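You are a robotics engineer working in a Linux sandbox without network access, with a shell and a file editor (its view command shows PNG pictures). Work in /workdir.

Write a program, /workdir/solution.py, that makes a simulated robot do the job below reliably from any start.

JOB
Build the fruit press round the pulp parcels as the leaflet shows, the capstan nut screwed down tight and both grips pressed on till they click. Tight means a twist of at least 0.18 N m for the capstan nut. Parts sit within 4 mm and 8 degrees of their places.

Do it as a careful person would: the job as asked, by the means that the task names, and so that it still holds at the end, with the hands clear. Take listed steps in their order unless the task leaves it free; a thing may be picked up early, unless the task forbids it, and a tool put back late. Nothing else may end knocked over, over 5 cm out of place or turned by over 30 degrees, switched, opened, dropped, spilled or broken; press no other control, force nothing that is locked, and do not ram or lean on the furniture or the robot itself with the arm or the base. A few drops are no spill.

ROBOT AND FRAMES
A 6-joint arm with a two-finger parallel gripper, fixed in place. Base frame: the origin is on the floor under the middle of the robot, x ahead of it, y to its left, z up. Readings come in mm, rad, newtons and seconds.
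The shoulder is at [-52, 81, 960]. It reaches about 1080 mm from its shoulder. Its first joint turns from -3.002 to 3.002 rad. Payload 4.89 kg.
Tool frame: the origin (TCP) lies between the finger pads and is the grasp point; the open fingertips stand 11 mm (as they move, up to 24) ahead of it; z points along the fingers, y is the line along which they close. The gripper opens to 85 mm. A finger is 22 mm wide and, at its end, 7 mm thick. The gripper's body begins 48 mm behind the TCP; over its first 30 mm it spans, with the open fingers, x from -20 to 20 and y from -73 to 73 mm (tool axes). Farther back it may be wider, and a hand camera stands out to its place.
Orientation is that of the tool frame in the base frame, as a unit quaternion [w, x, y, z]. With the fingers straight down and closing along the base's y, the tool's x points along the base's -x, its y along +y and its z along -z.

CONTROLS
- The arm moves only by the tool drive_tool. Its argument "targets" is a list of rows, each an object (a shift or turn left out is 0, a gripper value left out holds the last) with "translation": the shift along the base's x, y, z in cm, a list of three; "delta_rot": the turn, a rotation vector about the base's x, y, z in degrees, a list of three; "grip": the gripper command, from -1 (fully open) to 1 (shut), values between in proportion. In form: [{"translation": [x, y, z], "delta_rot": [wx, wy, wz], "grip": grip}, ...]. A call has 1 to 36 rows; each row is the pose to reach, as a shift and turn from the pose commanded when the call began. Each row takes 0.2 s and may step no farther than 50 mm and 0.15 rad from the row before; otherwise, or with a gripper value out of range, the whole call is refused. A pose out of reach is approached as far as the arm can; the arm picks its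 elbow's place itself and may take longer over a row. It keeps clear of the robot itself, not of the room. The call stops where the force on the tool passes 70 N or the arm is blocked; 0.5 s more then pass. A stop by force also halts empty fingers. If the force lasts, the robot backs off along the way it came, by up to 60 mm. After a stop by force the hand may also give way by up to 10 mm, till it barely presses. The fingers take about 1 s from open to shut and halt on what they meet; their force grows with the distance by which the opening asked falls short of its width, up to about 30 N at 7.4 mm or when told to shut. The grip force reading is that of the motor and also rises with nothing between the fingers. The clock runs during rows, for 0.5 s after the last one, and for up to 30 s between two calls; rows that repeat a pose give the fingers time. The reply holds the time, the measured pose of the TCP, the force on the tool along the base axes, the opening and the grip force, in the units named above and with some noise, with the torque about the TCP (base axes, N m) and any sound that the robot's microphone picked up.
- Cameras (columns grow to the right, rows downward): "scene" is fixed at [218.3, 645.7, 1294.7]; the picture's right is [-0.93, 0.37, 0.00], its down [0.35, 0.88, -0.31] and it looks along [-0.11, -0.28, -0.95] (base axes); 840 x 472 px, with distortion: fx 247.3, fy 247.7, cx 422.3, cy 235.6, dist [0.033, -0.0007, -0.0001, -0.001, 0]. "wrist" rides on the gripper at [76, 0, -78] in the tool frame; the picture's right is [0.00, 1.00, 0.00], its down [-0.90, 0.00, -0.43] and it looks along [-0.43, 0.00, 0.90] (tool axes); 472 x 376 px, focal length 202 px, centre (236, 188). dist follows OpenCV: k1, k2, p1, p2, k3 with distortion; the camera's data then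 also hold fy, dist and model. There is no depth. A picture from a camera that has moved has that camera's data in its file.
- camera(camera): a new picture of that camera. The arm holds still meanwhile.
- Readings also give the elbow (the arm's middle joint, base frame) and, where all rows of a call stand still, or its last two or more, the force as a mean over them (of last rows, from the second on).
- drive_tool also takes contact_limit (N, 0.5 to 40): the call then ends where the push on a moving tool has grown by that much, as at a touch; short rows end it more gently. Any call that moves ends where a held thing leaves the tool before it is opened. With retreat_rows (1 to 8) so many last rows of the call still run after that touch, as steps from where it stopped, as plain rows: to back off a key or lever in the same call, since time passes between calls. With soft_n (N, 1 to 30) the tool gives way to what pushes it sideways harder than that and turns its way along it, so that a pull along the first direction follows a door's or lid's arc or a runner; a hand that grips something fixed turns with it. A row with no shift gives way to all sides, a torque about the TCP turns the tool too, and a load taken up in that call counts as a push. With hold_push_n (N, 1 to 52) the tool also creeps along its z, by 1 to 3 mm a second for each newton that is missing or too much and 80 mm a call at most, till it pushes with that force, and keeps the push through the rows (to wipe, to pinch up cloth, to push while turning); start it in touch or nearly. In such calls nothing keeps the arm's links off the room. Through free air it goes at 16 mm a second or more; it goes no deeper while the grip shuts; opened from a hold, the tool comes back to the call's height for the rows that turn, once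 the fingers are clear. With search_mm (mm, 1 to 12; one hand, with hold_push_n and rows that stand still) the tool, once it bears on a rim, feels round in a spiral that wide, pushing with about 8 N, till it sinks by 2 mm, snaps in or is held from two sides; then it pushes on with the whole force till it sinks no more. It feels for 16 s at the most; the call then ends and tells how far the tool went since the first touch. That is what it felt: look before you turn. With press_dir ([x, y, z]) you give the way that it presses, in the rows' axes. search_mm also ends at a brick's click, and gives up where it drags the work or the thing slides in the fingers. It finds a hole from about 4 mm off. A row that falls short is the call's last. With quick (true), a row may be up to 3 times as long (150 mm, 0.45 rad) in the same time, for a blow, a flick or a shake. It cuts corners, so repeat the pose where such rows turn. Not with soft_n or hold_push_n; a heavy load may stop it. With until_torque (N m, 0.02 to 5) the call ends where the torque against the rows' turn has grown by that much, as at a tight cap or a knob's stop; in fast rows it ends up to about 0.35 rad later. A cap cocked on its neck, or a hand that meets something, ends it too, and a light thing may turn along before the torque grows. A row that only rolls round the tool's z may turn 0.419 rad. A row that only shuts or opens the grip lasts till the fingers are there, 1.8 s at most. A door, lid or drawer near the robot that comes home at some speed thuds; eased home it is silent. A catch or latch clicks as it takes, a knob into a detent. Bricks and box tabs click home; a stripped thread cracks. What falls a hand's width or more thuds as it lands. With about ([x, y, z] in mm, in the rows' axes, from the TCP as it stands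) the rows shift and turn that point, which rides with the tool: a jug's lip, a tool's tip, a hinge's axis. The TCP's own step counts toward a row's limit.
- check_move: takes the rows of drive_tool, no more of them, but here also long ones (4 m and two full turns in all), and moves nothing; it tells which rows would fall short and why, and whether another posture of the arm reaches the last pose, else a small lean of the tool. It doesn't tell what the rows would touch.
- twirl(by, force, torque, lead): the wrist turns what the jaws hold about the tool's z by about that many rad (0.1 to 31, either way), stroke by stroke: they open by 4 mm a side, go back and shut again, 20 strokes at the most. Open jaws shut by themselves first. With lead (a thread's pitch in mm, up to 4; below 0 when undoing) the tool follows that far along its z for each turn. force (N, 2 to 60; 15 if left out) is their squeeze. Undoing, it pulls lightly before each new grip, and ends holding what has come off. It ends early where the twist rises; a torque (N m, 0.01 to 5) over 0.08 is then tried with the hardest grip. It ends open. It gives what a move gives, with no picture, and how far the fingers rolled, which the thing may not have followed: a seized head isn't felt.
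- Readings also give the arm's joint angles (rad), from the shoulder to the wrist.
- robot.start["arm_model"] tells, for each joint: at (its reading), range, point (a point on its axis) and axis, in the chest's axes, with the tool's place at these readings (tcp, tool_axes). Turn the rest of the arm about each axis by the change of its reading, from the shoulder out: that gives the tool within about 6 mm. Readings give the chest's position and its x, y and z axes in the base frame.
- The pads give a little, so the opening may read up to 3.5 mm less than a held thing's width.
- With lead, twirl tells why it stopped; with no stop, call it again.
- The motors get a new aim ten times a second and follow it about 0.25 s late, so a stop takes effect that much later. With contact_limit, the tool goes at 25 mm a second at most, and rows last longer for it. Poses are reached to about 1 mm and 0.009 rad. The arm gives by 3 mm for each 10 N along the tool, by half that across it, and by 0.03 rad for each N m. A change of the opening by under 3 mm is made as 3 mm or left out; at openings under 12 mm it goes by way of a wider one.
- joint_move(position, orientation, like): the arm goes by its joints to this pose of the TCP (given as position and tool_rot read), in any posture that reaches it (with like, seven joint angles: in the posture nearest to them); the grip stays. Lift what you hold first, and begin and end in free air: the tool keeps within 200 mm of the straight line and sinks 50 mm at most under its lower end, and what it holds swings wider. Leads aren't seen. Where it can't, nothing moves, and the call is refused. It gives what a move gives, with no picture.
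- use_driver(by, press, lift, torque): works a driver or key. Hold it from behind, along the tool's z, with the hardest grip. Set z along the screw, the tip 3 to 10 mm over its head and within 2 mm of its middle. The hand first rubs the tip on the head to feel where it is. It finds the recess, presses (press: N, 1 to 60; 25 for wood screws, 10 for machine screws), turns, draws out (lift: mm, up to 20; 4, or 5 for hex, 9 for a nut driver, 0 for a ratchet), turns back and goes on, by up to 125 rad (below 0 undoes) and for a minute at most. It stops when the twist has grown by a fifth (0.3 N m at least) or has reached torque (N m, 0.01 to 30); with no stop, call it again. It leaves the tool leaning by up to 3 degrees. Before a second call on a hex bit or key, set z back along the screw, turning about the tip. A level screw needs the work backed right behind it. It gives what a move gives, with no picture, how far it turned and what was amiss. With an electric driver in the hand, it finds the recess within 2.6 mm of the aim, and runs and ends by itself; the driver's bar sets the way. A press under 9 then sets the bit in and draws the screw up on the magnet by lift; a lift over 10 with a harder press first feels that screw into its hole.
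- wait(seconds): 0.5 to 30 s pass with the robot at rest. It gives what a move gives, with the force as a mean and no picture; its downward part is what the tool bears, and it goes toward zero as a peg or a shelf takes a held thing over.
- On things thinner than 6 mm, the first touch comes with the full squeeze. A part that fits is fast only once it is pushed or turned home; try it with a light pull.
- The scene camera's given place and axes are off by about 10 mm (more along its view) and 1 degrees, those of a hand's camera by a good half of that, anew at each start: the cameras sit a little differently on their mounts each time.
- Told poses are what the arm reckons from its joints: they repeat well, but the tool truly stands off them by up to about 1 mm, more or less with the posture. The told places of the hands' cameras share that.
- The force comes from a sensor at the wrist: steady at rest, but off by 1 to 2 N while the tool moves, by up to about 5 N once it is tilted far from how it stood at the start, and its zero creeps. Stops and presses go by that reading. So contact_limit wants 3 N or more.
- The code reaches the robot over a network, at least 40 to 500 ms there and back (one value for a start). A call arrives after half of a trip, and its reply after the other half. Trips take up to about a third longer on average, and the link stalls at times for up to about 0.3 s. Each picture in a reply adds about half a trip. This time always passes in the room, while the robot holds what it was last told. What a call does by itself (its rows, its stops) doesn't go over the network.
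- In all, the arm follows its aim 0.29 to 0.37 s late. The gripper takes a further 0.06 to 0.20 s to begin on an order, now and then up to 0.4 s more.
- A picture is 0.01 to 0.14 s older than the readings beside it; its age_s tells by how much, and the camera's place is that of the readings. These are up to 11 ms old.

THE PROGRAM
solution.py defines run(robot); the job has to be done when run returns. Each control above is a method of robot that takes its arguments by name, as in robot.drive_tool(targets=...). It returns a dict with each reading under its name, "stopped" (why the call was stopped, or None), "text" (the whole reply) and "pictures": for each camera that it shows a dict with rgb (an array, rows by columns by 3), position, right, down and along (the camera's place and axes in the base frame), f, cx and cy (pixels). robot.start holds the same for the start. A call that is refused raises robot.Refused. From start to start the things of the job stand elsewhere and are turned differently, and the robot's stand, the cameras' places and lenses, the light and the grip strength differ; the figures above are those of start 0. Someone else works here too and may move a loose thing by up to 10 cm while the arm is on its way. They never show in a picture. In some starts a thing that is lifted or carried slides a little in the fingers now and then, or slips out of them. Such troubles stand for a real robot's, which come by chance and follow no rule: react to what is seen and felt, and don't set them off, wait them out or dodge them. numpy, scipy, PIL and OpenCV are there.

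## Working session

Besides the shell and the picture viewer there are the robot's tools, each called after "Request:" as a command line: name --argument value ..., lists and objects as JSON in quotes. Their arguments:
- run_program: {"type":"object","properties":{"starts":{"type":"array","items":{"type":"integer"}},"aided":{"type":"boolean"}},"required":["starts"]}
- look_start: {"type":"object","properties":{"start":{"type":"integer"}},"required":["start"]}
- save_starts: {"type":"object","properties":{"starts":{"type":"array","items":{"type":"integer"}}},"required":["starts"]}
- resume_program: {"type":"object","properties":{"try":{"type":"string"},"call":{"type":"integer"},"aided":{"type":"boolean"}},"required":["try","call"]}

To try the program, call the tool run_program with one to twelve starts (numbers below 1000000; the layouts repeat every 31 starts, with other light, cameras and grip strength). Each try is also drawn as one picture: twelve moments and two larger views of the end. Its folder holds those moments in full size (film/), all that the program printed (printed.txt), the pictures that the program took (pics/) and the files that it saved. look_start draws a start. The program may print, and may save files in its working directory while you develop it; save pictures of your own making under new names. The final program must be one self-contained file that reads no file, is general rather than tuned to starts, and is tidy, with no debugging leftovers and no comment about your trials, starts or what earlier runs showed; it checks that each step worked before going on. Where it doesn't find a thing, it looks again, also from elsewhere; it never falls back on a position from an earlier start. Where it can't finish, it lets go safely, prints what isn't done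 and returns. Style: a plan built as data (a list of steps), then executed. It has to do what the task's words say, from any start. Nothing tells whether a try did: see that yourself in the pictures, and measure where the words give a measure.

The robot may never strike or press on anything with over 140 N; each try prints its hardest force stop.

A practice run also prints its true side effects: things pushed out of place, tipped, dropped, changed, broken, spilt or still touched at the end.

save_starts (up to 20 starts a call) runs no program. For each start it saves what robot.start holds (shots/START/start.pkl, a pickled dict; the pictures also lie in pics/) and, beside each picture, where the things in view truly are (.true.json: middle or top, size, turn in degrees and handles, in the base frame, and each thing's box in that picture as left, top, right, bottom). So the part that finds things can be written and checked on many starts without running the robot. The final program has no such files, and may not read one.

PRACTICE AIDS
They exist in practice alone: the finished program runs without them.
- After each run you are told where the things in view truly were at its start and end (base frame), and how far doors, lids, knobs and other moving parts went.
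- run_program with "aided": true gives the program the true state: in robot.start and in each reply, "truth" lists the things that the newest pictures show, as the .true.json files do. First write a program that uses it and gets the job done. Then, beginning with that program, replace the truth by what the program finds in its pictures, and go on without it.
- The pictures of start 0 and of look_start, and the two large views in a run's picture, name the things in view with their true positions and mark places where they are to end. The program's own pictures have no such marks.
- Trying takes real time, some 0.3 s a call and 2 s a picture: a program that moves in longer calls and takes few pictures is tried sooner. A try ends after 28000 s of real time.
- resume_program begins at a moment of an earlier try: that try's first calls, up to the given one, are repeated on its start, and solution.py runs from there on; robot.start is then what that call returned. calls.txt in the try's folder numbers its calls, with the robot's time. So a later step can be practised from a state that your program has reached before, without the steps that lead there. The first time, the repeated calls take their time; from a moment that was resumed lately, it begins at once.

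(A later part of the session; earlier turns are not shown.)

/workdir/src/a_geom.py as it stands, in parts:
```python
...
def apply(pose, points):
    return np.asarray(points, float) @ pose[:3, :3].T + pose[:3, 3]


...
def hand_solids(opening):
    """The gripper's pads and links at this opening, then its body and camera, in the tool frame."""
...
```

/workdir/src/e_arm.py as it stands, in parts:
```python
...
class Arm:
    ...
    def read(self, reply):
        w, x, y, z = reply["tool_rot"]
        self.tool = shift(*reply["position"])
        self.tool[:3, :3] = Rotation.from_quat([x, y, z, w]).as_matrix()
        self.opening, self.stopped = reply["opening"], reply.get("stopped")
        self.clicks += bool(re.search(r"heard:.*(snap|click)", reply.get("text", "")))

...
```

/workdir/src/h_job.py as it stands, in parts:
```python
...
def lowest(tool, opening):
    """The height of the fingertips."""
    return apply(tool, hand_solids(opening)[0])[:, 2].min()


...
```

```bash
cd /workdir && cat src/h_job.py src/z_debug.py src/x6.py v/t10.py
```

```text
# ---------------------------------------------------------------- the job

def both_sides(pose):
    return [pose, turn(z=np.pi) @ pose]


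# A part's places in the frame of the part that carries it, the stations on its way down as (outward, upward)
# offsets, and the height over its place under which it counts as having gone in.
Seat = namedtuple("Seat", "carrier places stations entered")
SEATS = {
    "disc": Seat("pan", [shift(z=FLOOR)], [(0, 163), (0, 0)], 8.0),
    "parcel": Seat("pan", both_sides(shift(0, 35.3, FLOOR + 3.5)), [(5, 66), (2, 7), (0, 0)], 6.0),
    "half": Seat("pan", both_sides(shift(0, 40, FLOOR)), [(3, 93), (1.5, 14), (0.6, 0)], 2.5),
    "staple": Seat("pan", both_sides(shift(EYE_X, 0, FLOOR + EYE_TOP - PRONG) @ turn(z=np.pi / 2)), [(0, 36), (0, 0)], 9.0),
    "board": Seat("pan", both_sides(shift(0, 29.5, 117.6)), [(9, 32), (0, 29), (0, 0)], 4.0),
    "block": Seat("pan", both_sides(shift(24, 0, 147.4) @ turn(z=np.pi / 2)), [(1, 30), (0, 0)], 3.5),
    "plate": Seat("pan", [shift(z=171.7)], [(0, 48), (0, 0)], 6.0),
    "nut": Seat("pan", [shift(z=189.9)], [(0, 30), (0, 0)], 15.5),
    "grip": Seat("nut", both_sides(shift(PIN_X, 0, ARM_TOP)), [(0, 22), (0, 0)], 5.0),
}
TOUCH, FIRM = 6.0, 13.0
NUDGES = [(0, 0), (0, 0), (0, 0)] + [tuple(point) for point in arc(1.8, 0, 300, 6)]
PITCH, TIGHT = 2.0, 0.32
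GRIP_PUSHES = (14, 22, 31, 41, 52)


def lowest(tool, opening):
    """The height of the fingertips."""
    return apply(tool, hand_solids(opening)[0])[:, 2].min()


class Job:
    """The steps of building the press."""

    def __init__(self, robot):
        self.arm = Arm(robot)
        self.scene = Scene(self.arm)
        self.move, self.failed = None, []

    def look_round(self):
        self.scene.take_stock(self.scene.measure_pan(self.scene.spot_pan()))

    def on_press(self, kind):
        return [thing for thing in self.scene.press if thing.kind == kind]

    def free_places(self, kind):
        places = [self.on_press(SEATS[kind].carrier)[0].pose @ place for place in SEATS[kind].places]
        return [place for place in places if all(gap(thing.pose, place) > 15 for thing in self.on_press(kind))]

    def choose_move(self, kind):
        """The next move towards fitting a part of this kind, and whether it ends on the press."""
        scene = self.scene
        if not any(thing.kind == kind for thing in scene.loose):
            scene.seek(kind)
        rooms = [(thing, scene.room(thing)) for thing in scene.loose if thing.kind == kind]
        places = sorted(self.free_places(kind), key=lambda place: -distance_out(place[:3, 3]))
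        targets = [pose for place in places[:1 if kind == "grip" else 2] for pose in alike(kind, place)]
        grasps = [(grasp, cost + 2.5 * sum(grasp is other for other in self.failed))
                  for grasp, cost in grasps_of(kind) if kind != "nut" or grasp[2, 2] < -0.999]
        move = cheapest(best_transfer(room, thing, targets, grasps) for thing, room in rooms)
        if move.thing:
            return move, True
        move = cheapest(best_detour(room, thing, room.free_spots(kind, scene.footprint), targets, grasps) for thing, room in rooms)
        wanted = rooms[0][0]
        in_front = polar(bearing(wanted.middle), distance_out(wanted.middle) - 70, 0)[:2]
        shunned = np.vstack([in_front + arc(radius) for radius in (30, 60, 90, 120, 150)])
        for other in sorted(scene.loose, key=lambda other: norm(other.middle[:2] - in_front))[:4]:
            if not move.thing and other is not wanted and other.kind != "staple":
                room = scene.room(other)
                move = best_detour(room, other, room.free_spots(other.kind, scene.footprint, shunned))
        if not move.thing:
            raise Trouble(f"there is no way to take hold of the {kind}")
        return move, False

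    # Handling

    def take(self, move):
        """Picks a part up."""
        arm, scene, thing = self.arm, self.scene, move.thing
        planned, approach = thing.pose, inverse(thing.pose) @ move.source @ move.grasp
        tool = planned @ approach
        hover = thing.top + 22 - lowest(tool, move.opening)
        wide = scene.room(thing).gaps(raised(tool, hover), hand_bulk(85)).min() > 10
        scene.go(within_reach(raised(tool, hover)), 85.0 if wide else move.opening)
        view = arm.look()
        if not scene.recheck(view, thing):
            scene.seek(thing.kind, thing)
            raise Setback(f"the {thing.kind} was not where it had been")
        scene.watch_neighbours(view, thing)
        tool = thing.pose @ approach
        if (gap(thing.pose, planned) > 7 or abs(wrap(heading(thing.pose) - heading(planned))) > 0.15
                or scene.room(thing).crowding(tool, move.opening, 1.2) == np.inf):
            raise Setback(f"the {thing.kind} needs another grasp")
        arm.move(within_reach(raised(tool, hover - 8)), opening=move.opening)
        if arm.feel(tool, TOUCH, slow_end=0):
            raise Setback(f"the hand met something on its way down to the {thing.kind}")
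        arm.set_opening(0.0)
        if not HOLDS[thing.kind][0] - 4.5 < arm.opening < move.opening - 9:
            arm.set_opening(move.opening)
            self.failed.append(move.grasp)
            raise Setback(f"the fingers missed the {thing.kind}")
        scene.held, scene.hold, self.move = thing, inverse(move.grasp), move._replace(source=arm.aim @ inverse(move.grasp))
        arm.move(within_reach(raised(arm.aim, 25)), step=6.0)
        self.check_hold()

    def check_hold(self):
        """Measures how the part sits in the hand; gives the picture."""
        view = self.arm.look()
        if self.arm.opening < HOLDS[self.scene.held.kind][0] - 5 or not self.scene.refit_held(view):
            raise Setback(f"the {self.scene.held.kind} has slipped")
        return view

    def rise(self, level):
        """Goes straight up till the fingertips are at this level."""
        lack = level - lowest(self.arm.aim, self.arm.opening)
        if lack > 0:
            self.arm.move(within_reach(raised(self.arm.aim, lack)), step=10.0)

    def let_go(self):
        """Opens the fingers a little and rises clear of the part."""
        arm, scene = self.arm, self.scene
        thing, scene.held = scene.held, None
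        thing.pose = arm.tool @ scene.hold
        arm.set_opening(max(arm.opening, HOLDS[thing.kind][0]) + RELEASE_PLAY)
        self.rise(thing.top + 25)
        return thing

    def put_down(self, spot):
        """Sets the part in the hand on the table, at this spot if the hand can get there."""
        arm, scene = self.arm, self.scene
        kind, room = scene.held.kind, scene.room()
        for place in itertools.chain([spot], room.free_spots(kind, scene.footprint)):
            spot = room.easiest(alike(kind, place), inverse(scene.hold), arm.opening + RELEASE_PLAY, least=0.5)[1]
            if spot is not None:
                break
        else:
            raise Setback(f"there is no room to put the {kind} down")
        scene.go(raised(spot, 25) @ inverse(scene.hold))
        self.check_hold()
        arm.move(raised(spot, 14) @ inverse(scene.hold))
        arm.feel(raised(spot, -3) @ inverse(scene.hold), TOUCH, slow_end=10)
        self.let_go().pose = spot

    def recover(self):
        """Gets back to an empty hand in free air; a part that is still held goes back where it was taken from."""
        arm, scene = self.arm, self.scene
        arm.rest()
        if scene.held and arm.opening > 3:
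            self.failed.append(self.move.grasp)
            taken_at = self.move.source @ self.move.grasp
            scene.go(within_reach(raised(taken_at, 45)))
            arm.feel(raised(taken_at, -2), TOUCH, slow_end=12)
            thing = self.let_go()
            scene.seek(thing.kind, thing)
        elif scene.held:
            thing, scene.held = scene.held, None
            thing.pose = arm.tool @ scene.hold
            self.rise(thing.top + 25)
            scene.seek(thing.kind, thing)
        else:
            self.rise(scene.finder.table + 105)

    # Fitting

    def lower_into(self, place):
        """Brings the part in the hand down into its place on the press; gives that place in the press's frame."""
        arm, scene = self.arm, self.scene
        kind, local = scene.held.kind, inverse(scene.axis) @ place
        _, _, stations, entered = SEATS[kind]
        width = HOLDS[kind][0]

        def tool_at(outward, upward, nudge=(0, 0)):
            spot = scene.axis @ local
            out = (spot - scene.axis)[:2, 3] / max(1.0, gap(spot, scene.axis))
            return shift(*outward * out + nudge, upward) @ spot @ inverse(scene.hold)

        def height():
            return (arm.tool @ scene.hold - scene.axis @ local)[2, 3]

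        scene.go(tool_at(stations[0][0], stations[0][1] + 8))
        for attempt, nudge in enumerate(NUDGES):
            scene.refit_press(self.check_hold())
            room = scene.room()
            if room.crowding(tool_at(0, 0), width + RELEASE_PLAY, 0.3) == np.inf:
                _, place = room.easiest(alike(kind, scene.axis @ local), inverse(scene.hold), width + RELEASE_PLAY, least=1.0)
                if place is None:
                    raise Setback(f"the {kind} has turned too far in the fingers")
                local = inverse(scene.axis) @ place
                scene.go(tool_at(stations[0][0], stations[0][1] + 8))
                continue
            arm.move(tool_at(*stations[0], nudge))
            if not any(arm.feel(tool_at(*station, nudge), TOUCH, slow_end=0) for station in stations[1:-1]):
                arm.feel(tool_at(stations[-1][0], -3, nudge), TOUCH, slow_start=12 if len(stations) == 2 else 6, slow_end=8)
            if height() > entered and attempt in (1, 4):
                arm.press_down(FIRM, search_mm=3)
            if height() > (entered if kind == "nut" else 2.5):
                arm.feel(raised(arm.aim, -4 - height()), FIRM, slow_start=6, slow_end=8)
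            if arm.opening < width - 5:
                raise Setback(f"the {kind} has slipped")
            if height() < entered:
                return local
            arm.move(raised(arm.aim, stations[0][1] + 3 - height()), step=10.0)
        raise Setback(f"the {kind} does not go into its place")

    def bring(self, kind):
        """Fetches a part and lowers it into its place, which it gives in the press's frame; the part is still held."""
        setbacks = []
        for _ in range(14):
            try:
                move, final = self.choose_move(kind)
                self.take(move)
                if final:
                    return self.lower_into(move.target)
                self.put_down(move.target)
            except Setback as setback:
                setbacks.append(str(setback))
                self.recover()
        raise Trouble(f"the {kind} could not be fitted: " + "; ".join(sorted(set(setbacks))))

    def leave(self, local):
        """Leaves the part in the hand at its place on the press."""
        thing = self.let_go()
        thing.pose = self.scene.axis @ local
        self.scene.loose.remove(thing)
        self.scene.press.append(thing)
        return thing

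    def sits_right(self, thing, local):
        """Looks from up to three sides whether the part sits at its place."""
        scene = self.scene
        for aside in np.array([0, 65, -65]) * DEG:
            view = scene.overlook(thing.middle, aside, 230)
            scene.refit_press(view)
            place = scene.axis @ local
            agreement = scene.refit_on_press(view, thing, [place])
            if agreement < 0.55:
                agreement = scene.refit_on_press(view, thing, [raised(place, up) for up in (0, 5, 10, 16)], (4, 4, 3, 0.1))
            turned = 0 if SYMMETRY.get(thing.kind) == ROUND else wrap(heading(thing.pose) - heading(place))
            if agreement > 0.45 and norm((thing.pose - place)[:3, 3]) < 3.2 and abs(turned) < 6.5 * DEG:
                return True
        return False

    def fit(self, kind):
        """Puts a part in its place on the press."""
        for _ in range(4):
            local = self.bring(kind)
            thing = self.leave(local)
            if self.sits_right(thing, local):
                return
            self.scene.press.remove(thing)
            self.scene.loose.append(thing)
        raise Trouble(f"the {kind} does not stay in its place")

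    def hub_grasp(self, nut):
        """The easiest tool pose on the nut's hub with the fingers across its arms."""
        return min((pose @ grasps_of("nut")[0][0] for pose in alike("nut", nut.pose)), key=awkwardness)

    def screw_down_nut(self):
        arm, scene = self.arm, self.scene
        seat = self.bring("nut")[2, 3] + scene.axis[2, 3]
        nut, scene.held = scene.held, None
        nut.pose = arm.tool @ scene.hold
        over_nut = (arm.tool - nut.pose)[2, 3]
        scene.loose.remove(nut)
        scene.press.append(nut)
        for _ in range(9):
            level = arm.tool[2, 3]
            tight = arm.twirl(by=19, lead=PITCH, torque=TIGHT)
            nut.pose = raised(nut.pose, arm.tool[2, 3] - level)
            seen = scene.refit_nut(arm.look(), nut)
            if tight and (nut.pose[2, 3] - seat < 3 or not seen):
                break
            if tight:
                arm.twirl(by=-5, lead=-PITCH)
            elif seen:
                arm.move(raised(arm.aim, min(0, nut.pose[2, 3] + over_nut + 1 - arm.aim[2, 3])))
        else:
            self.rise(nut.top + 25)
            raise Trouble("the nut does not come down tight on the plate")
        self.rise(nut.top + 25)
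        view = scene.overlook(nut.middle, near=200)
        scene.refit_press(view)
        scene.refit_nut(view, nut)

    def press_on_grip(self):
        """Sets a grip on a pin and presses on its top till it clicks."""
        arm, scene = self.arm, self.scene
        clicks = arm.clicks
        grip = self.leave(self.bring("grip"))
        top = np.array([*grip.pose[:2, 3], grip.top])
        tool = hand_pose(top - lowest(FINGERS_DOWN, 0.0) * UP, bearing(top))
        scene.go(raised(tool, 22), 85.0)
        view = arm.look()
        scene.refit_press(view)
        scene.refit_on_press(view, grip)
        tool[:2, 3] = grip.pose[:2, 3]
        arm.set_opening(0.0)
        arm.move(raised(tool, 12))
        arm.feel(raised(tool, -4), TOUCH, slow_end=10)
        for force in GRIP_PUSHES:
            if arm.clicks == clicks:
                arm.press_down(force)
        self.rise(grip.top + 25)
        if arm.clicks == clicks:
            raise Trouble("the grip did not click")

    def check_nut(self):
        """Twists the nut once more, in case the work on the grips has loosened it."""
        arm, scene = self.arm, self.scene
        nut = self.on_press("nut")[0]
        tool = self.hub_grasp(nut)
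        scene.go(raised(tool, 65), HOLDS["nut"][0] + PICK_PLAY)
        scene.refit_press(arm.look())
        tool = raised(self.hub_grasp(nut), 1)
        arm.move(raised(tool, 30))
        arm.feel(tool, TOUCH, slow_end=0)
        arm.set_opening(0.0)
        tight = not arm.follow([arm.aim @ turn(z=0.015 * (row + 1)) for row in range(36)], until_torque=TIGHT)
        arm.set_opening(HOLDS["nut"][0] + RELEASE_PLAY)
        self.rise(nut.top + 60)
        if not tight:
            raise Trouble("the nut has come loose")


PLAN = [
    ("find the pan and the parts", Job.look_round),
    ("drain disc over the spindle", Job.fit, "disc"),
    ("first pulp parcel", Job.fit, "parcel"),
    ("second pulp parcel", Job.fit, "parcel"),
    ("first basket half", Job.fit, "half"),
    ("second basket half", Job.fit, "half"),
    ("first locking staple", Job.fit, "staple"),
    ("second locking staple", Job.fit, "staple"),
    ("first pressing board", Job.fit, "board"),
    ("second pressing board", Job.fit, "board"),
    ("first pressing block", Job.fit, "block"),
    ("second pressing block", Job.fit, "block"),
    ("pressure plate", Job.fit, "plate"),
    ("capstan nut screwed down tight", Job.screw_down_nut),
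    ("first grip pressed on", Job.press_on_grip),
    ("second grip pressed on", Job.press_on_grip),
    ("check that the nut is still tight", Job.check_nut),
]


def run(robot):
    job = Job(robot)
    for number, (_, action, *arguments) in enumerate(PLAN):
        try:
            action(job, *arguments)
        except (Trouble, robot.Refused) as trouble:
            print("Stopped:", trouble)
            print("Not done:", "; ".join(step[0] for step in PLAN[number:]))
            return
    print("The press is built.")


# ---- practice only
import os, pickle, sys, time
np.set_printoptions(suppress=True, linewidth=200, precision=1)
_D = dict(n=0, calls=0, robot=None, log=None, clock=0, truth=None, step=0, job=None)
def _log(*a):
    if _D['log'] is None: _D['log'] = open('log.txt', 'w')
    print('[%d %.0fs]' % (_D['calls'], _D['clock']), *a, file=_D['log'], flush=True)
class _R:
    def __init__(s, r): s.r = r; s.start = r.start; s.Refused = r.Refused
    def __getattr__(s, name):
        def call(**k):
            o = getattr(s.r, name)(**k); _D['calls'] += 1; _D['clock'] = o.get('clock', _D['clock'])
            _D['F'] = o['wrist_force'][2] if 'wrist_force' in o else _D.get('F')
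            if o.get('truth'): _D['truth'] = o['truth']
            known = ('clock', 'position', 'tool_rot', 'wrist_force', 'ft_torque', 'opening', 'grasp_force', 'joint', 'elbow', 'chest', 'truth', 'taken')
            extra = [l for l in o['text'].split('\n') if not l.startswith(known)]
            if name != 'camera' and (extra or o['stopped'] or name != 'drive_tool' or len(k) > 1 or len(k['targets']) == 1):
                _log(' ', name, {a: b for a, b in k.items() if a != 'targets'}, 'z', o.get('position', [0] * 3)[2] if 'left the tool' not in o['text'] else o['position'], 'F', o.get('wrist_force'), 'T', o.get('ft_torque'), 'op', o.get('opening'), o.get('grasp_force'), '|'.join(extra)[:260].replace("the commanded pose now lies on the row's line as far as the tool got", ''))
            return o
        return call
def _draw(entries, tag):
    ims = []
    for v in list({id(e[0]): e[0] for e in entries}.values())[:1]:
        im = cv2.resize(v.rgb[..., ::-1], None, fx=2, fy=2, interpolation=cv2.INTER_CUBIC)
        for w, cam, S, T, others in entries:
            if w is v:
                for q in v.project(apply(T, S.points[v.visible(S, T, others)])) * 2 + .5: im[int(q[1]):int(q[1]) + 2, int(q[0]):int(q[0]) + 2] = (0, 255, 0)
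        ims.append(im)
    os.makedirs('dbg', exist_ok=True); cv2.imwrite('dbg/%03d_%s.jpg' % (_D['calls'], tag), ims[0], [1, 92])
_fit = fit_edges
def fit_edges(scene, spread, reaches):
    x, a, n = _fit(scene, spread, reaches); _D['last'] = (scene, x, a, n); _D['best'] = max(_D.get('best', 0), a); _D['fits'] = _D.get('fits', 0) + 1; return x, a, n
def _six(T): return '%s %s' % (T[:3, 3].round(1), (rotvec(T) / DEG).round(1))
def _wrap(cls, name, after):
    f = getattr(cls, name)
    def g(*a, **k):
        pre = after(None, None, *a, **k); r = f(*a, **k); after(r, [pre], *a, **k); return r
    setattr(cls, name, g)
def _held(r, pre, s, view):
    if pre is None: _D['best'] = _D['fits'] = 0; return s.hold
    _log('held', s.held.kind, r, _six(inverse(PADS) @ s.hold @ inverse(pre[0]) @ PADS), 'ag %.2f n %d fits %d' % (_D['best'], _D['last'][3], _D['fits']), 'op', s.arm.opening, 'Fz', _D.get('F')); _draw([(view, view.camera, s.held.shape, view.tool @ s.hold, ())], 'held')
def _press(r, pre, s, view):
    if pre is None: return s.axis
    sc, x, a, n = _D['last']; _log('press', (x * [1, 1, 1, 57.3]).round(1), 'ag %.2f n %d' % (a, n)); _draw(sc(0 * x), 'press')
def _on(r, pre, s, view, thing, *a):
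    if pre is None: return thing.pose
    _log('onpress', thing.kind, 'ag %.2f n %d' % (r, _D['last'][3]), _six(inverse(s.axis) @ thing.pose), 'moved', (thing.pose - pre[0])[:3, 3].round(1)); _draw([(view, view.camera, thing.shape, thing.pose, screens(s.things(thing)))], 'on')
_wrap(Scene, 'refit_on_press', _on)
def _init(s, *a): Exception.__init__(s, *a); _log('!!!!!', type(s).__name__, *a)
Trouble.__init__ = _init
def _low(r, pre, s, place):
    if pre is None: return inverse(s.scene.axis) @ place
    _log('lowered', s.scene.held.kind, (s.arm.tool @ s.scene.hold - s.scene.axis @ r)[:3, 3].round(1))
_wrap(Job, 'lower_into', _low)
def _re(r, pre, s, view, thing):
    if pre is None: return thing.pose
    _log('recheck', thing.kind, r, _six(inverse(pre[0]) @ thing.pose), 'ag %.2f' % refine([view], thing.kind, thing.pose, (1, 1, .1, .01), (1.5,))[1], 'at', thing.middle.round()); _draw([(view, view.camera, thing.shape, thing.pose, ())], 'recheck')
def _mv(r, pre, s, kind):
    if pre is None: return time.process_time()
    m = r[0]; T = m.source @ m.grasp
    _log('move', m.thing.kind, r[1], 'cost %.1f tilt %.0f cam %s op %.0f at' % (m.cost, np.arccos(-T[2, 2]) / DEG, 'low' if T[2, 0] < 1e-6 else 'high', m.opening), m.thing.middle.round(), 'r %.0f cpu %.1f' % (distance_out(m.thing.middle), time.process_time() - pre[0]))
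def _stock(r, pre, s, *a):
    if pre is None: return time.process_time()
    _log('pan', _six(s.axis), 'mount', _six(s.arm.mount_error), 'stock', *['%s %.2f' % (t.kind, t.score) for t in s.loose + s.obstacles], 'cpu %.0f' % (time.process_time() - pre[0]))
def _say(name):
    def f(r, pre, s, *a, **k):
        if pre is not None: _log(name, *[x for x in a if isinstance(x, (str, float, int))], '->', r if isinstance(r, (bool, float, int, type(None), np.bool_)) else '')
    return f
_wrap(Scene, 'refit_held', _held); _wrap(Scene, 'refit_press', _press); _wrap(Scene, 'recheck', _re); _wrap(Job, 'choose_move', _mv); _wrap(Scene, 'take_stock', _stock)
for _c, _n in ((Scene, 'seek'), (Job, 'recover'), (Job, 'put_down'), (Job, 'sits_right')): _wrap(_c, _n, _say(_n))
_look = Arm.look; _VM = {}
def _look2(s):
    v = _look(s); sc = _D['job'].scene if _D['job'] else None
    _VM[_D['calls']] = dict(tool=v.tool, opening=v.opening, hold=sc and sc.hold, held=sc and sc.held and sc.held.kind, things=sc and {k: [(t.kind, t.pose) for t in getattr(sc, k)] for k in ('press', 'loose', 'obstacles')})
    pickle.dump(_VM, open('views.pkl', 'wb')); return v
Arm.look = _look2
def _state(job):
    s = job.scene; f = lambda L: [(t.kind, t.pose) for t in L]
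    return dict(press=f(s.press), loose=f(s.loose), obstacles=f(s.obstacles), area=s.area, footprint=s.footprint, table=s.finder.table, tint=s.finder.tint, top=s.finder.top, mounts=job.arm.mounts, err=job.arm.mount_error, aim=job.arm.aim)
def _restore(job, d):
    s = job.scene; s.area, s.footprint, s.finder = d['area'], d['footprint'], Finder(d['table'], d['tint'])
    s.finder.top = d['top']
    for k in ('press', 'loose', 'obstacles'): setattr(s, k, [Thing(*t) for t in d[k]])
    job.arm.mounts, job.arm.mount_error, job.arm.aim, job.arm.doubt = d['mounts'], d['err'], d['aim'], .2
_run = run
def run(robot):
    global PLAN
    R = _R(robot); t0 = time.time(); first = 0
    def stepper(i, name, action):
        def f(job, *a):
            _D['job'] = job
            if RESUME and i == RESUME['step']: _restore(job, RESUME)
            _log('=====', i, name, 'real %.0f cpu %.0f' % (time.time() - t0, time.process_time())); action(job, *a)
            R.wait(seconds=0.5); os.makedirs('state', exist_ok=True); pickle.dump(dict(_state(job), step=i + 1, call=_D['calls']), open('state/%02d.pkl' % (i + 1), 'wb'))
        return f
    PLAN = [(n, stepper(i, n, f), *a) for i, (n, f, *a) in enumerate(PLAN)][RESUME['step'] if RESUME else 0:STOP]
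    if RESUME:
        _D['calls'] = RESUME['call']; R.start = dict(robot.start, pictures=robot.camera(camera='wrist')['pictures']); _D['calls'] += 1
    _run(R); _log('end real %.0f cpu %.0f' % (time.time() - t0, time.process_time()))


def toss(job, kind, rng, look=True):
    arm, scene = job.arm, job.scene
    for _ in range(3):
        try:
            rooms = [(t, scene.room(t)) for t in scene.loose if t.kind == kind]
            move = cheapest(best_transfer(r, t, None, grasps_of(kind)) for t, r in rooms)
            if not move.thing: return
            job.take(move); break
        except Setback: job.recover()
    else: return
    room = scene.room(); spots = room.free_spots(kind, scene.footprint); bulk = scene.bulk(85.0)
    for k in range(300):
        spot = spots[rng.integers(min(len(spots), 40))][:3, 3]
        tool = hand_pose(spot, bearing(spot) + rng.uniform(-.6, .6), rng.uniform(-30, 80) * DEG) @ turn(z=rng.uniform(-3, 3))
        tool[:2, 3] += spot[:2] - apply(tool @ scene.hold, scene.held.shape.middle)[:2]
        tool = raised(tool, scene.finder.table + rng.uniform(25, 70) - apply(tool, bulk.corners)[:, 2].min())
        lean = (tool @ scene.hold @ inverse(LYING.get(kind, np.eye(4))))[2, 2]
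        if lean < (.3 if k < 200 else .7) and awkwardness(tool) < np.inf and room.crowding(tool, 85.0) < np.inf: break
    scene.go(tool); thing, scene.held = scene.held, None
    thing.pose = arm.tool @ scene.hold
    arm.set_opening(85.0); arm.move(arm.aim @ shift(z=-40)); job.rise(scene.finder.table + 150)
    return thing


def collect(job):
    import pickle
    scene = job.scene; rng = np.random.default_rng(int(abs(scene.axis[0, 3]))); out = []
    for kind in ('staple', 'nut', 'half', 'board', 'parcel', 'plate', 'disc', 'grip', 'block', 'staple'):
        try: thing = toss(job, kind, rng)
        except Trouble: continue
        if thing is None: continue
        scene.loose.remove(thing); point = np.array([*thing.middle[:2], scene.finder.table + 20]) + [*rng.normal(0, 25, 2), 0]; calls = []; truth = []
        for aside, steep in ((0, 68), (75, 55), (-75, 55)):
            scene.overlook(point, aside * DEG, 290, steep); calls.append(_D['calls']); truth += _D['truth'] or []
        out.append(dict(kind=kind, point=point, calls=calls, truth=truth)); pickle.dump(out, open('tosses.pkl', 'wb'))
        mine = [t for t in truth if kind in t['name'] and 'staple block' != t['name']]
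        if mine:
            t = min(mine, key=lambda t: norm(np.array(t['centre'][:2]) - point[:2])); _log('tossed', t)
            SHAPES['lump' + kind] = Shape([box(-t['size'][0] / 2, t['size'][0] / 2, -t['size'][1] / 2, t['size'][1] / 2, 0, t['foot_top_z'][1] - 740)])
            scene.obstacles.append(Thing('lump' + kind, shift(*t['centre'][:2], 740) @ turn(z=t['yaw'] * DEG)))


PLAN = PLAN[:1] + [("collect", collect)]
from env import *
# offline planner test on tossed poses
import random
def scene_of(tag):
    st=pickle.load(open(rundir(tag)+'/state/01.pkl','rb'));th=[Thing(*t) for k in('press','loose','obstacles') for t in st[k]]
    return st,th
rng=np.random.default_rng(int(sys.argv[2]))
st,th=scene_of(sys.argv[1])
mk=lambda L:Room(st['table'],st['area'],st['footprint'],L)
order=['disc','parcel','half','staple','board','block','plate','nut','grip']
for kind in sys.argv[3:] or order:
    rest=[t for t in th if t.kind not in order[:order.index(kind)]]
    rest.remove([t for t in rest if t.kind==kind][0]);room=mk(rest)
    ups=rests_of(kind);ups=ups[np.unique((np.arccos(ups[:,2].clip(-1,1))/.3).round()*10+(0 if SYMMETRY.get(kind)==ROUND else np.sign(ups[:,1].round(1))),return_index=True)[1]]
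    for up in ups:
        if (SHAPES[kind].settle(unit(up+rng.normal(0,.05,(8,3))))@up).min()<.97 and SYMMETRY.get(kind)!=ROUND: continue
        p=room.clearings[rng.integers(4)][0];T=turn(z=rng.uniform(0,6.3))@levelling(up);T=shift(*p-apply(T,SHAPES[kind].middle)[:2],st['table']-apply(T,SHAPES[kind].hull)[:,2].min())@T
        t=Thing(kind,tidiest(kind,T));s='%s up %s r %.0f:'%(kind,up.round(1),distance_out(t.middle))
        for k in range(4):
            if t.lean<.1: break
            t0=time.time();P=pinches_of(t,st['table']);m=Move()
            if kind=='staple': m=best_pinch(room,mk(rest+[t]),t,P,[q for pl in SEATS[kind].places for q in alike(kind,th[0].pose@pl)])
            if m.thing: s+=' DIRECT c%.0f w%.0f tilt %.0f->%.0f'%(m.cost,m.width,np.arccos(-(m.source@m.grasp)[2,2])/DEG,np.arccos(-(m.target@m.grasp)[2,2])/DEG);break
            m=best_pinch(room,mk(rest+[t]),t,P)
            if not m.thing: s+=' NONE(%d)'%len(P);break
            u0=m.target[2,:3];r=SHAPES[kind].settle(u0[None])[0];A,B=m.source@m.grasp,m.target@m.grasp
            s+=' | c%.0f w%.0f back%.0f tilt %.0f->%.0f cl %.1f fall %.0f drop %.0f'%(m.cost,m.width,norm(m.back),np.arccos(-A[2,2])/DEG,np.arccos(-B[2,2])/DEG,B[2,1],np.arccos(min(1,u0@r))/DEG,apply(m.target,t.shape.hull)[:,2].min()-st['table'])
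            T=about(apply(m.target,t.shape.middle),levelling(m.target[:3,:3]@r))@m.target;T=raised(T,st['table']-apply(T,t.shape.hull)[:,2].min());t=Thing(kind,tidiest(kind,T));s+=' lean %.0f %.0fs'%(t.lean/DEG,time.time()-t0)
        print(s,flush=True)
```

```bash
cd /workdir; cat v/env.py; cat lg; cat v/f.sh; ls runs | tail -20
```

```text
import glob,pickle,sys,time,u
for f in sorted(glob.glob('/workdir/src/[a-h]_*.py')): exec(compile(open(f).read(),f,'exec'))
KIND={'fruit press pan':'pan','drain disc':'disc','pulp parcel':'parcel','basket half':'half','locking staple':'staple','pressing board':'board','pressing block':'block','pressure plate':'plate','capstan nut':'nut','wooden grip':'grip','staple block':'holder'}
def true_pose(t):
    k=KIND.get(t['name']);x,y,z=t['centre'];T=shift(x,y,740)@turn(z=t['yaw']*DEG)
    if k=='pan': T=T@shift(0,15)
    if k=='half': T=T@shift(0,4)
    if k in('block','holder','staple'): T=T@turn(z=np.pi/2)
    if k=='staple': T=raised(T,4)
    if k=='grip': T=T@turn(z=-np.pi/2)@shift(0,21,9.3)@turn(x=85.5*DEG)
    return k,T
def load(f):
    d=pickle.load(open(f,'rb'));return [(t,View(P,T,o)) for t,P,T,o in d['views']],[true_pose(t) for t in d['truth'] if t['name'] in KIND]
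def overlay(v,things,c=None,w=472,h=376,s=1):
    c=np.array([236,188]) if c is None else c
    im=u.crop(dict(rgb=v.rgb),c,w,h,s)
    for S,T in things:
        S=SHAPES[S] if isinstance(S,str) else S
        for q in v.project(apply(T,S.points[v.visible(S,T,[(SHAPES[a] if isinstance(a,str) else a,b) for a,b in things if b is not T])])):
            q=(q-[c[0]-w/2,c[1]-h/2])*s+(s-1)/2
            if 0<=q[0]<im.shape[1]-1 and 0<=q[1]<im.shape[0]-1: im[int(round(q[1])),int(round(q[0]))]=(0,255,0)
    return im
np.set_printoptions(suppress=True,linewidth=170)
import json,os
def rundir(tag): return sorted(glob.glob('/workdir/runs/*'+tag+'*'))[-1]
def loadrun(tag,calls=None,state=1):
    d=rundir(tag);st=pickle.load(open(f'{d}/state/%02d.pkl'%state,'rb')) if os.path.exists(f'{d}/state/%02d.pkl'%state) else None
    meta=pickle.load(open(d+'/views.pkl','rb')) if os.path.exists(d+'/views.pkl') else {};V={}
    fs=sorted(glob.glob(d+'/pics/*_wrist.json'),key=lambda f:int(os.path.basename(f).split('_')[0]))
    for f,n in zip(fs[::-1],sorted(meta)[::-1]):
        if calls is not None and n not in calls: continue
        P=json.load(open(f));P['rgb']=cv2.imread(f[:-4]+'png')[...,::-1];v=View(P,np.eye(4),meta.get(n,{}).get('opening',85))
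        if st: v.tool=v.told@inverse(st['mounts'][0]);v.camera=v.told@st['err']
        if n in meta: v.tool=meta[n]['tool'];v.meta=meta[n]
        V[n]=v
    return dict(sorted(V.items())),st

def ov(v,S,T,c=None,w=200,h=160,s=3,others=(),gamma=.7):
    S=SHAPES[S] if isinstance(S,str) else S
    if c is None: q=v.project(apply(T,S.points[v.visible(S,T,others)]));c=(q.min(0)+q.max(0))/2
    im=(255*(u.crop(dict(rgb=v.rgb),c,w,h,s)/255)**gamma).astype('u1')
    for q in v.project(apply(T,S.points[v.visible(S,T,others)])):
        q=(q-[c[0]-w/2,c[1]-h/2])*s+(s-1)/2;cv2.circle(im,tuple(np.round(q).astype(int)),1,(0,255,0),-1)
    return im
def metas(tag): return pickle.load(open(rundir(tag)+'/views.pkl','rb'))
#!/bin/bash
d=$(ls -d /workdir/runs/*${1}* | tail -1); echo $d; sed -n "${2:-1},${3:-\$}p" $d/log.txt | sed -E "s/drive_tool//; s/'contact_limit'/cl/; s/the force on the tool changed.*//; s/mean force.*//; s/ +/ /g; s/\[ /[/g; s/ \]/]/g" | cut -c1-${W:-250}
f () 
{ 
    ./lg $1 | grep -v ' {} z.*[0-9] $\| wait' | awk -F'[][ ]' -v a=$2 -v b=$3 '$2>=a && $2<=b' | cut -c1-200
}
023_start2
023_start5
023_start6
023_start7
024_start10
024_start12
024_start13
024_start14
024_start15
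024_start17
024_start18
024_start19
024_start20
024_start21
024_start3
024_start8
025_start17
025_start20
025_start3
025_start8
```

View /workdir/start0/pics/000_scene.png

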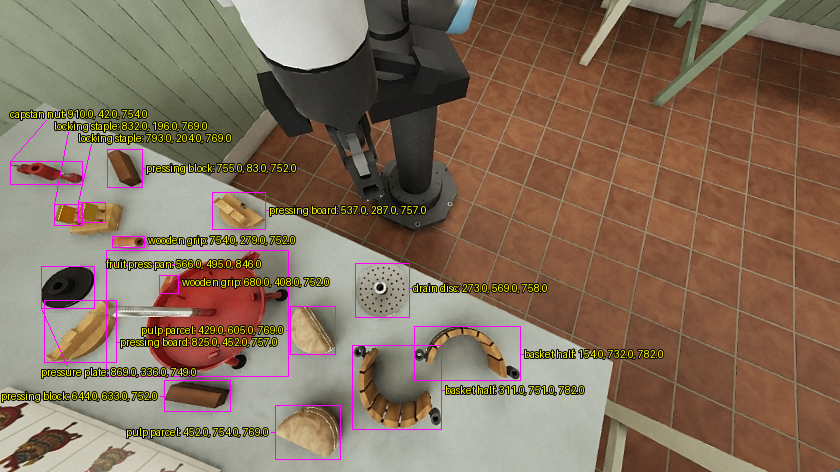

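```bash
cd /workdir && python3 - <<'E'
import re
s=open('src/h_job.py').read()
s=s.replace('''def lowest(tool, opening):
    """The height of the fingertips."""
    return apply(tool, hand_solids(opening)[0])[:, 2].min()


''','')
open('src/h_job.py','w').write(s)
E
cd v; (timeout 500 python3 t10.py 025_start3 1 half disc board > o1 2>&1 &) ; timeout 500 python3 t10.py 025_start8 2 half disc board > o2 2>&1; sleep 20; cat o1 o2
```

```text
half up [0. 0. 1.] r 740:
half up [-0.1 -1.   0. ] r 665: | c10 w10 back45 tilt 28->56 cl -0.0 fall 8 drop 0 lean 0 6s
half up [ 0.  1. -0.] r 845: NONE(347)
half up [ 0. -0. -1.] r 740: | c21 w10 back0 tilt 39->52 cl 0.2 fall 0 drop 0 lean 90 6s | c9 w10 back45 tilt 25->60 cl -0.0 fall 8 drop -0 lean 0 11s
disc up [0. 0. 1.] r 695:
disc up [ 0.1  0.6 -0.8] r 695: | c7 w4 back45 tilt 62->53 cl -0.8 fall 37 drop -0 lean 0 14s
disc up [-0.  0. -1.] r 740: NONE(310)
board up [0. 0. 1.] r 845:
board up [-0.  -0.8 -0.7] r 845: | c9 w12 back45 tilt 44->53 cl 0.8 fall 37 drop -0 lean 0 2s
board up [ 0.   0.8 -0.6] r 845: | c8 w12 back45 tilt 40->54 cl 0.8 fall 36 drop 0 lean 0 1s
board up [ 0.  0. -1.] r 845: | c11 w56 back0 tilt 55->67 cl -0.2 fall 59 drop -0 lean 0 1s
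half up [0. 0. 1.] r 740:
half up [-0.1 -1.   0. ] r 785: | c8 w10 back45 tilt 39->50 cl -0.1 fall 7 drop -0 lean 0 4s
half up [ 0.  1. -0.] r 845: NONE(355)
half up [ 0. -0. -1.] r 740: | c20 w10 back0 tilt 39->52 cl 0.2 fall 0 drop 0 lean 90 5s | c9 w10 back45 tilt 25->56 cl -0.1 fall 17 drop -0 lean 0 4s
disc up [0. 0. 1.] r 845:
disc up [ 0.1  0.6 -0.8] r 680: NONE(417)
disc up [-0.  0. -1.] r 725: NONE(304)
board up [0. 0. 1.] r 830:
board up [-0.  -0.8 -0.7] r 800: | c9 w12 back45 tilt 48->53 cl -0.8 fall 37 drop -0 lean 0 3s
board up [ 0.   0.8 -0.6] r 845: | c8 w12 back45 tilt 40->54 cl 0.8 fall 36 drop 0 lean 0 1s
board up [ 0.  0. -1.] r 800: | c12 w56 back0 tilt 51->60 cl 0.1 fall 69 drop -0 lean 0 2s
```

```bash
cd /workdir; grep -h 'recheck.*False' runs/02[34]*/log.txt | cut -c1-150; python3 v/stats1.py 024 | tail -60; cat v/t4.py; ls shots | head -40
```

```text
[131 248s] recheck parcel False [ 0. -0.  0.] [ 0.  0. -0.] ag 0.16 at [1040. -270.  769.]
[150 285s] recheck parcel False [-0.  0.  0.] [ 0.  0. -0.] ag 0.19 at [ 785. -149.  768.]
[533 1010s] recheck block False [ 0. -0.  0.] [ 0.  0. -0.] ag 0.22 at [683.  56. 899.]
[106 226s] recheck parcel False [0. 0. 0.] [ 0.  0. -0.] ag 0.19 at [700. 501. 768.]
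[111 236s] recheck parcel False [-0.  0.  0.] [ 0.  0. -0.] ag 0.17 at [703. 501. 768.]
[116 246s] recheck parcel False [ 0. -0.  0.] [ 0.  0. -0.] ag 0.17 at [703. 501. 768.]
[121 256s] recheck parcel False [0. 0. 0.] [ 0.  0. -0.] ag 0.14 at [703. 501. 768.]
[126 266s] recheck parcel False [0. 0. 0.] [ 0.  0. -0.] ag 0.17 at [703. 501. 768.]
[131 275s] recheck parcel False [0. 0. 0.] [ 0.  0. -0.] ag 0.16 at [703. 501. 768.]
[136 285s] recheck parcel False [-0.  0.  0.] [ 0.  0. -0.] ag 0.15 at [703. 501. 768.]
[141 295s] recheck parcel False [0. 0. 0.] [ 0.  0. -0.] ag 0.11 at [703. 501. 768.]
[146 305s] recheck parcel False [ 0. -0.  0.] [ 0.  0. -0.] ag 0.14 at [703. 501. 768.]
[151 315s] recheck parcel False [0. 0. 0.] [0. 0. 0.] ag 0.15 at [704. 501. 768.]
[156 325s] recheck parcel False [-0.  0.  0.] [ 0.  0. -0.] ag 0.16 at [703. 502. 768.]
held ag    disc 0.34 0.74 0.91 | parce 0.26 0.72 0.86 | half 0.59 0.70 0.79 | stapl 0.60 0.73 0.87 | board 0.41 0.76 0.87 | block 0.57 0.83 0.97 | plate 0.66 0.77 0.86 | nut 0.54 0.64 0.73 | grip 0.71 0.82 0.94
held dpos  disc 0.00 0.23 4.67 | parce 0.00 0.50 5.40 | half 0.00 0.41 11.62 | stapl 0.00 0.32 3.20 | board 0.10 0.37 8.96 | block 0.00 0.32 3.55 | plate 0.00 0.29 0.67 | nut 0.00 0.36 1.06 | grip 0.00 0.29 2.56
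held drot  disc 0.00 0.29 8.93 | parce 0.00 0.56 28.16 | half 0.00 0.22 3.79 | stapl 0.14 0.85 7.07 | board 0.14 0.37 15.21 | block 0.00 0.37 11.11 | plate 0.00 0.22 0.46 | nut 0.10 0.35 0.73 | grip 0.10 0.64 6.20
held op    disc 23.50 24.35 24.80 | parce 37.20 38.75 56.30 | half 9.60 10.00 10.50 | stapl 8.00 8.00 8.20 | board 15.90 16.00 17.90 | block 23.90 24.00 25.10 | plate 30.40 31.50 32.00 | nut 28.30 28.40 28.50 | grip 23.50 23.70 23.80
lowered z  disc -0.00 0.65 1.40 | parce -0.80 0.40 3.00 | half -0.70 -0.10 0.60 | stapl -0.80 0.90 2.20 | board -3.80 0.20 1.00 | block -0.80 1.00 3.50 | plate 0.70 1.00 1.40 | nut 11.20 11.70 12.70 | grip -1.40 1.55 3.20
on ag      disc 0.89 0.94 0.97 | parce 0.55 0.72 0.84 | half 0.51 0.72 0.82 | stapl 0.55 0.77 0.90 | board 0.66 0.78 0.85 | block 0.20 0.63 0.85 | plate 0.54 0.71 0.85 | nut 0.53 0.66 0.79 | grip 0.51 0.69 0.89
on moved   disc 0.70 1.35 2.50 | parce 0.62 1.50 2.96 | half 0.00 0.92 1.75 | stapl 0.20 0.83 4.56 | board 0.51 0.93 3.97 | block 0.00 1.16 16.08 | plate 0.10 0.76 1.65 | nut 0.10 1.03 2.20 | grip 0.10 0.87 2.22
on z       disc 56.40 57.20 58.50 | parce 58.40 59.10 60.70 | half 54.90 55.30 55.80 | stapl 106.10 106.90 107.70 | board 116.70 117.70 118.90 | block 146.90 147.80 163.60 | plate 172.00 172.30 173.30 | nut 189.40 191.75 197.50 | grip 200.90 201.50 204.40
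press ag   disc 0.00 0.85 0.93 | None 0.38 0.66 0.88 | parce 0.56 0.73 0.84 | half 0.50 0.67 0.79 | stapl 0.45 0.67 0.76 | board 0.39 0.55 0.67 | block 0.36 0.55 0.76 | plate 0.55 0.61 0.65 | nut 0.47 0.54 0.57 | grip 0.33 0.53 0.64
press d    disc 0.00 0.67 1.55 | None 0.10 0.50 2.02 | parce 0.10 0.63 1.14 | half 0.45 1.00 1.53 | stapl 0.14 0.81 1.92 | board 0.00 0.72 1.75 | block 0.10 0.40 1.21 | plate 0.10 0.28 0.80 | nut 0.10 0.27 0.73 | grip 0.10 0.90 2.20
recheck ag disc 0.61 0.69 0.74 | parce 0.11 0.57 0.73 | half 0.59 0.72 0.77 | stapl 0.49 0.58 0.76 | board 0.52 0.73 0.82 | block 0.22 0.88 0.96 | plate 0.68 0.84 0.92 | nut 0.57 0.67 0.73 | grip 0.53 0.68 0.85
from env import *
import json
SE={'disc':[shift(z=56)],'parcel':[turn(z=a)@shift(0,35,59.5) for a in(0,np.pi)],'half':[turn(z=a)@shift(0,40,56) for a in(0,np.pi)],
'staple':[turn(z=a)@shift(83.5,0,107)@turn(z=np.pi/2) for a in(0,np.pi)],'board':[turn(z=a)@shift(0,29.5,117.5) for a in(0,np.pi)],
'block':[turn(z=a)@shift(24,0,146.7)@turn(z=np.pi/2) for a in(0,np.pi)],'plate':[shift(z=170.6)],'nut':[shift(z=188.5)],'grip':[turn(z=a+1)@shift(55.5,0,198.7) for a in(0,np.pi)]}
def desc(kind,g,src):
    T=src@g;return '%+d'%round(np.degrees(np.arccos(-T[2,2]))*(1 if T[2,0]<=1e-6 else -1))+('' if kind in('disc','plate','nut','grip','staple') else '@%d'%round((g@shift(z=14))[0,3]))
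for s in map(int,sys.argv[1:]):
    tr=json.load(open(f'../shots/{s}/pics/000_scene.true.json'))['things'];TH=[Thing(*true_pose(t)) for t in tr if t['name'] in KIND];t0=time.time()
    for t in TH:
        if t.kind=='grip': t.pose=shift(*apply(t.pose,[0,0,21])[:2],740)@turn(z=heading(t.pose))@LYING['grip']
    pan=TH[0];st=[t for t in TH if t.kind=='staple']
    if not any(t.kind=='holder' for t in TH): H=st[0].pose.copy();H[:3,3]=(st[0].pose+st[1].pose)[:3,3]/2-[0,0,4];TH.append(Thing('holder',H))
    foot=faces_of(np.vstack([apply(t.pose,t.shape.corners)[:,:2] for t in TH if t.kind!='pan']+[apply(pan.pose,ring(90,0))[:,:2]]));area=faces_of(np.array([t.middle[:2] for t in TH]+[SHOULDER[:2]]))
    b=bearing(pan.pose[:3,3]);far=max((apply(t.pose,t.shape.corners)[:,:2]-pan.pose[:2,3])@[np.cos(b),np.sin(b)] for t in TH if t.kind=='pan' for _ in [0]) if 0 else 0
    o=''
    loose=[t for t in TH if t.kind not in('pan','holder')]
    for kind,seats in SE.items():
        seats=[pan.pose@S for S in seats]
        while seats:
            G=[g for g in grasps_of(kind) if kind!='nut' or g[0][2,2]<-.999];tg=[P for S in seats for P in alike(kind,S)]
            c,t,g,src,dst,op=min([best_transfer(Room(740,area,[x for x in TH if x is not t]),t,tg,G) for t in loose if t.kind==kind],key=lambda w:w.cost)
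            if g is None:
                c,t,g,src,dst,op=min([best_detour(Room(740,area,[x for x in TH if x is not t]),t,tg,G,foot) for t in loose if t.kind==kind],key=lambda w:w.cost)
                if g is None:
                    t=[t for t in loose if t.kind==kind][0];R=Room(740,area,[x for x in TH if x is not t]);print(len(R.free_spots(kind,foot)),[(desc(kind,g,P),round(awkwardness(P@g),1),R.arm_is_clear(P@g),R.gaps(P@g,hand_bulk(39)).min().round(1),R.gaps(P@g,hand_bulk(39)).argmin()) for g,_ in G for P in alike(kind,t.pose) if awkwardness(P@g)<9 and R.gaps(P@g,hand_bulk(39)).min()>2][:40])
                    o+=f'{kind} FAIL r={distance_out(t.pose[:3,3]):.0f}|';S=seats.pop();t.pose=S;loose.remove(t);continue
                o+=f'(via {desc(kind,g,src)} op{op:.0f} {c:.0f})';t.pose=dst;continue
            o+=f'{kind[:2]}{desc(kind,g,src)} {c:.0f}|';t.pose=dst;loose.remove(t);seats=[S for S in seats if gap(S,dst)>1]
    print(s,o,round(time.time()-t0),flush=True)
0
1
10
11
12
13
14
15
16
17
18
19
2
20
21
22
23
24
25
26
27
28
29
3
30
31
32
33
4
5
6
62
7
8
9
```

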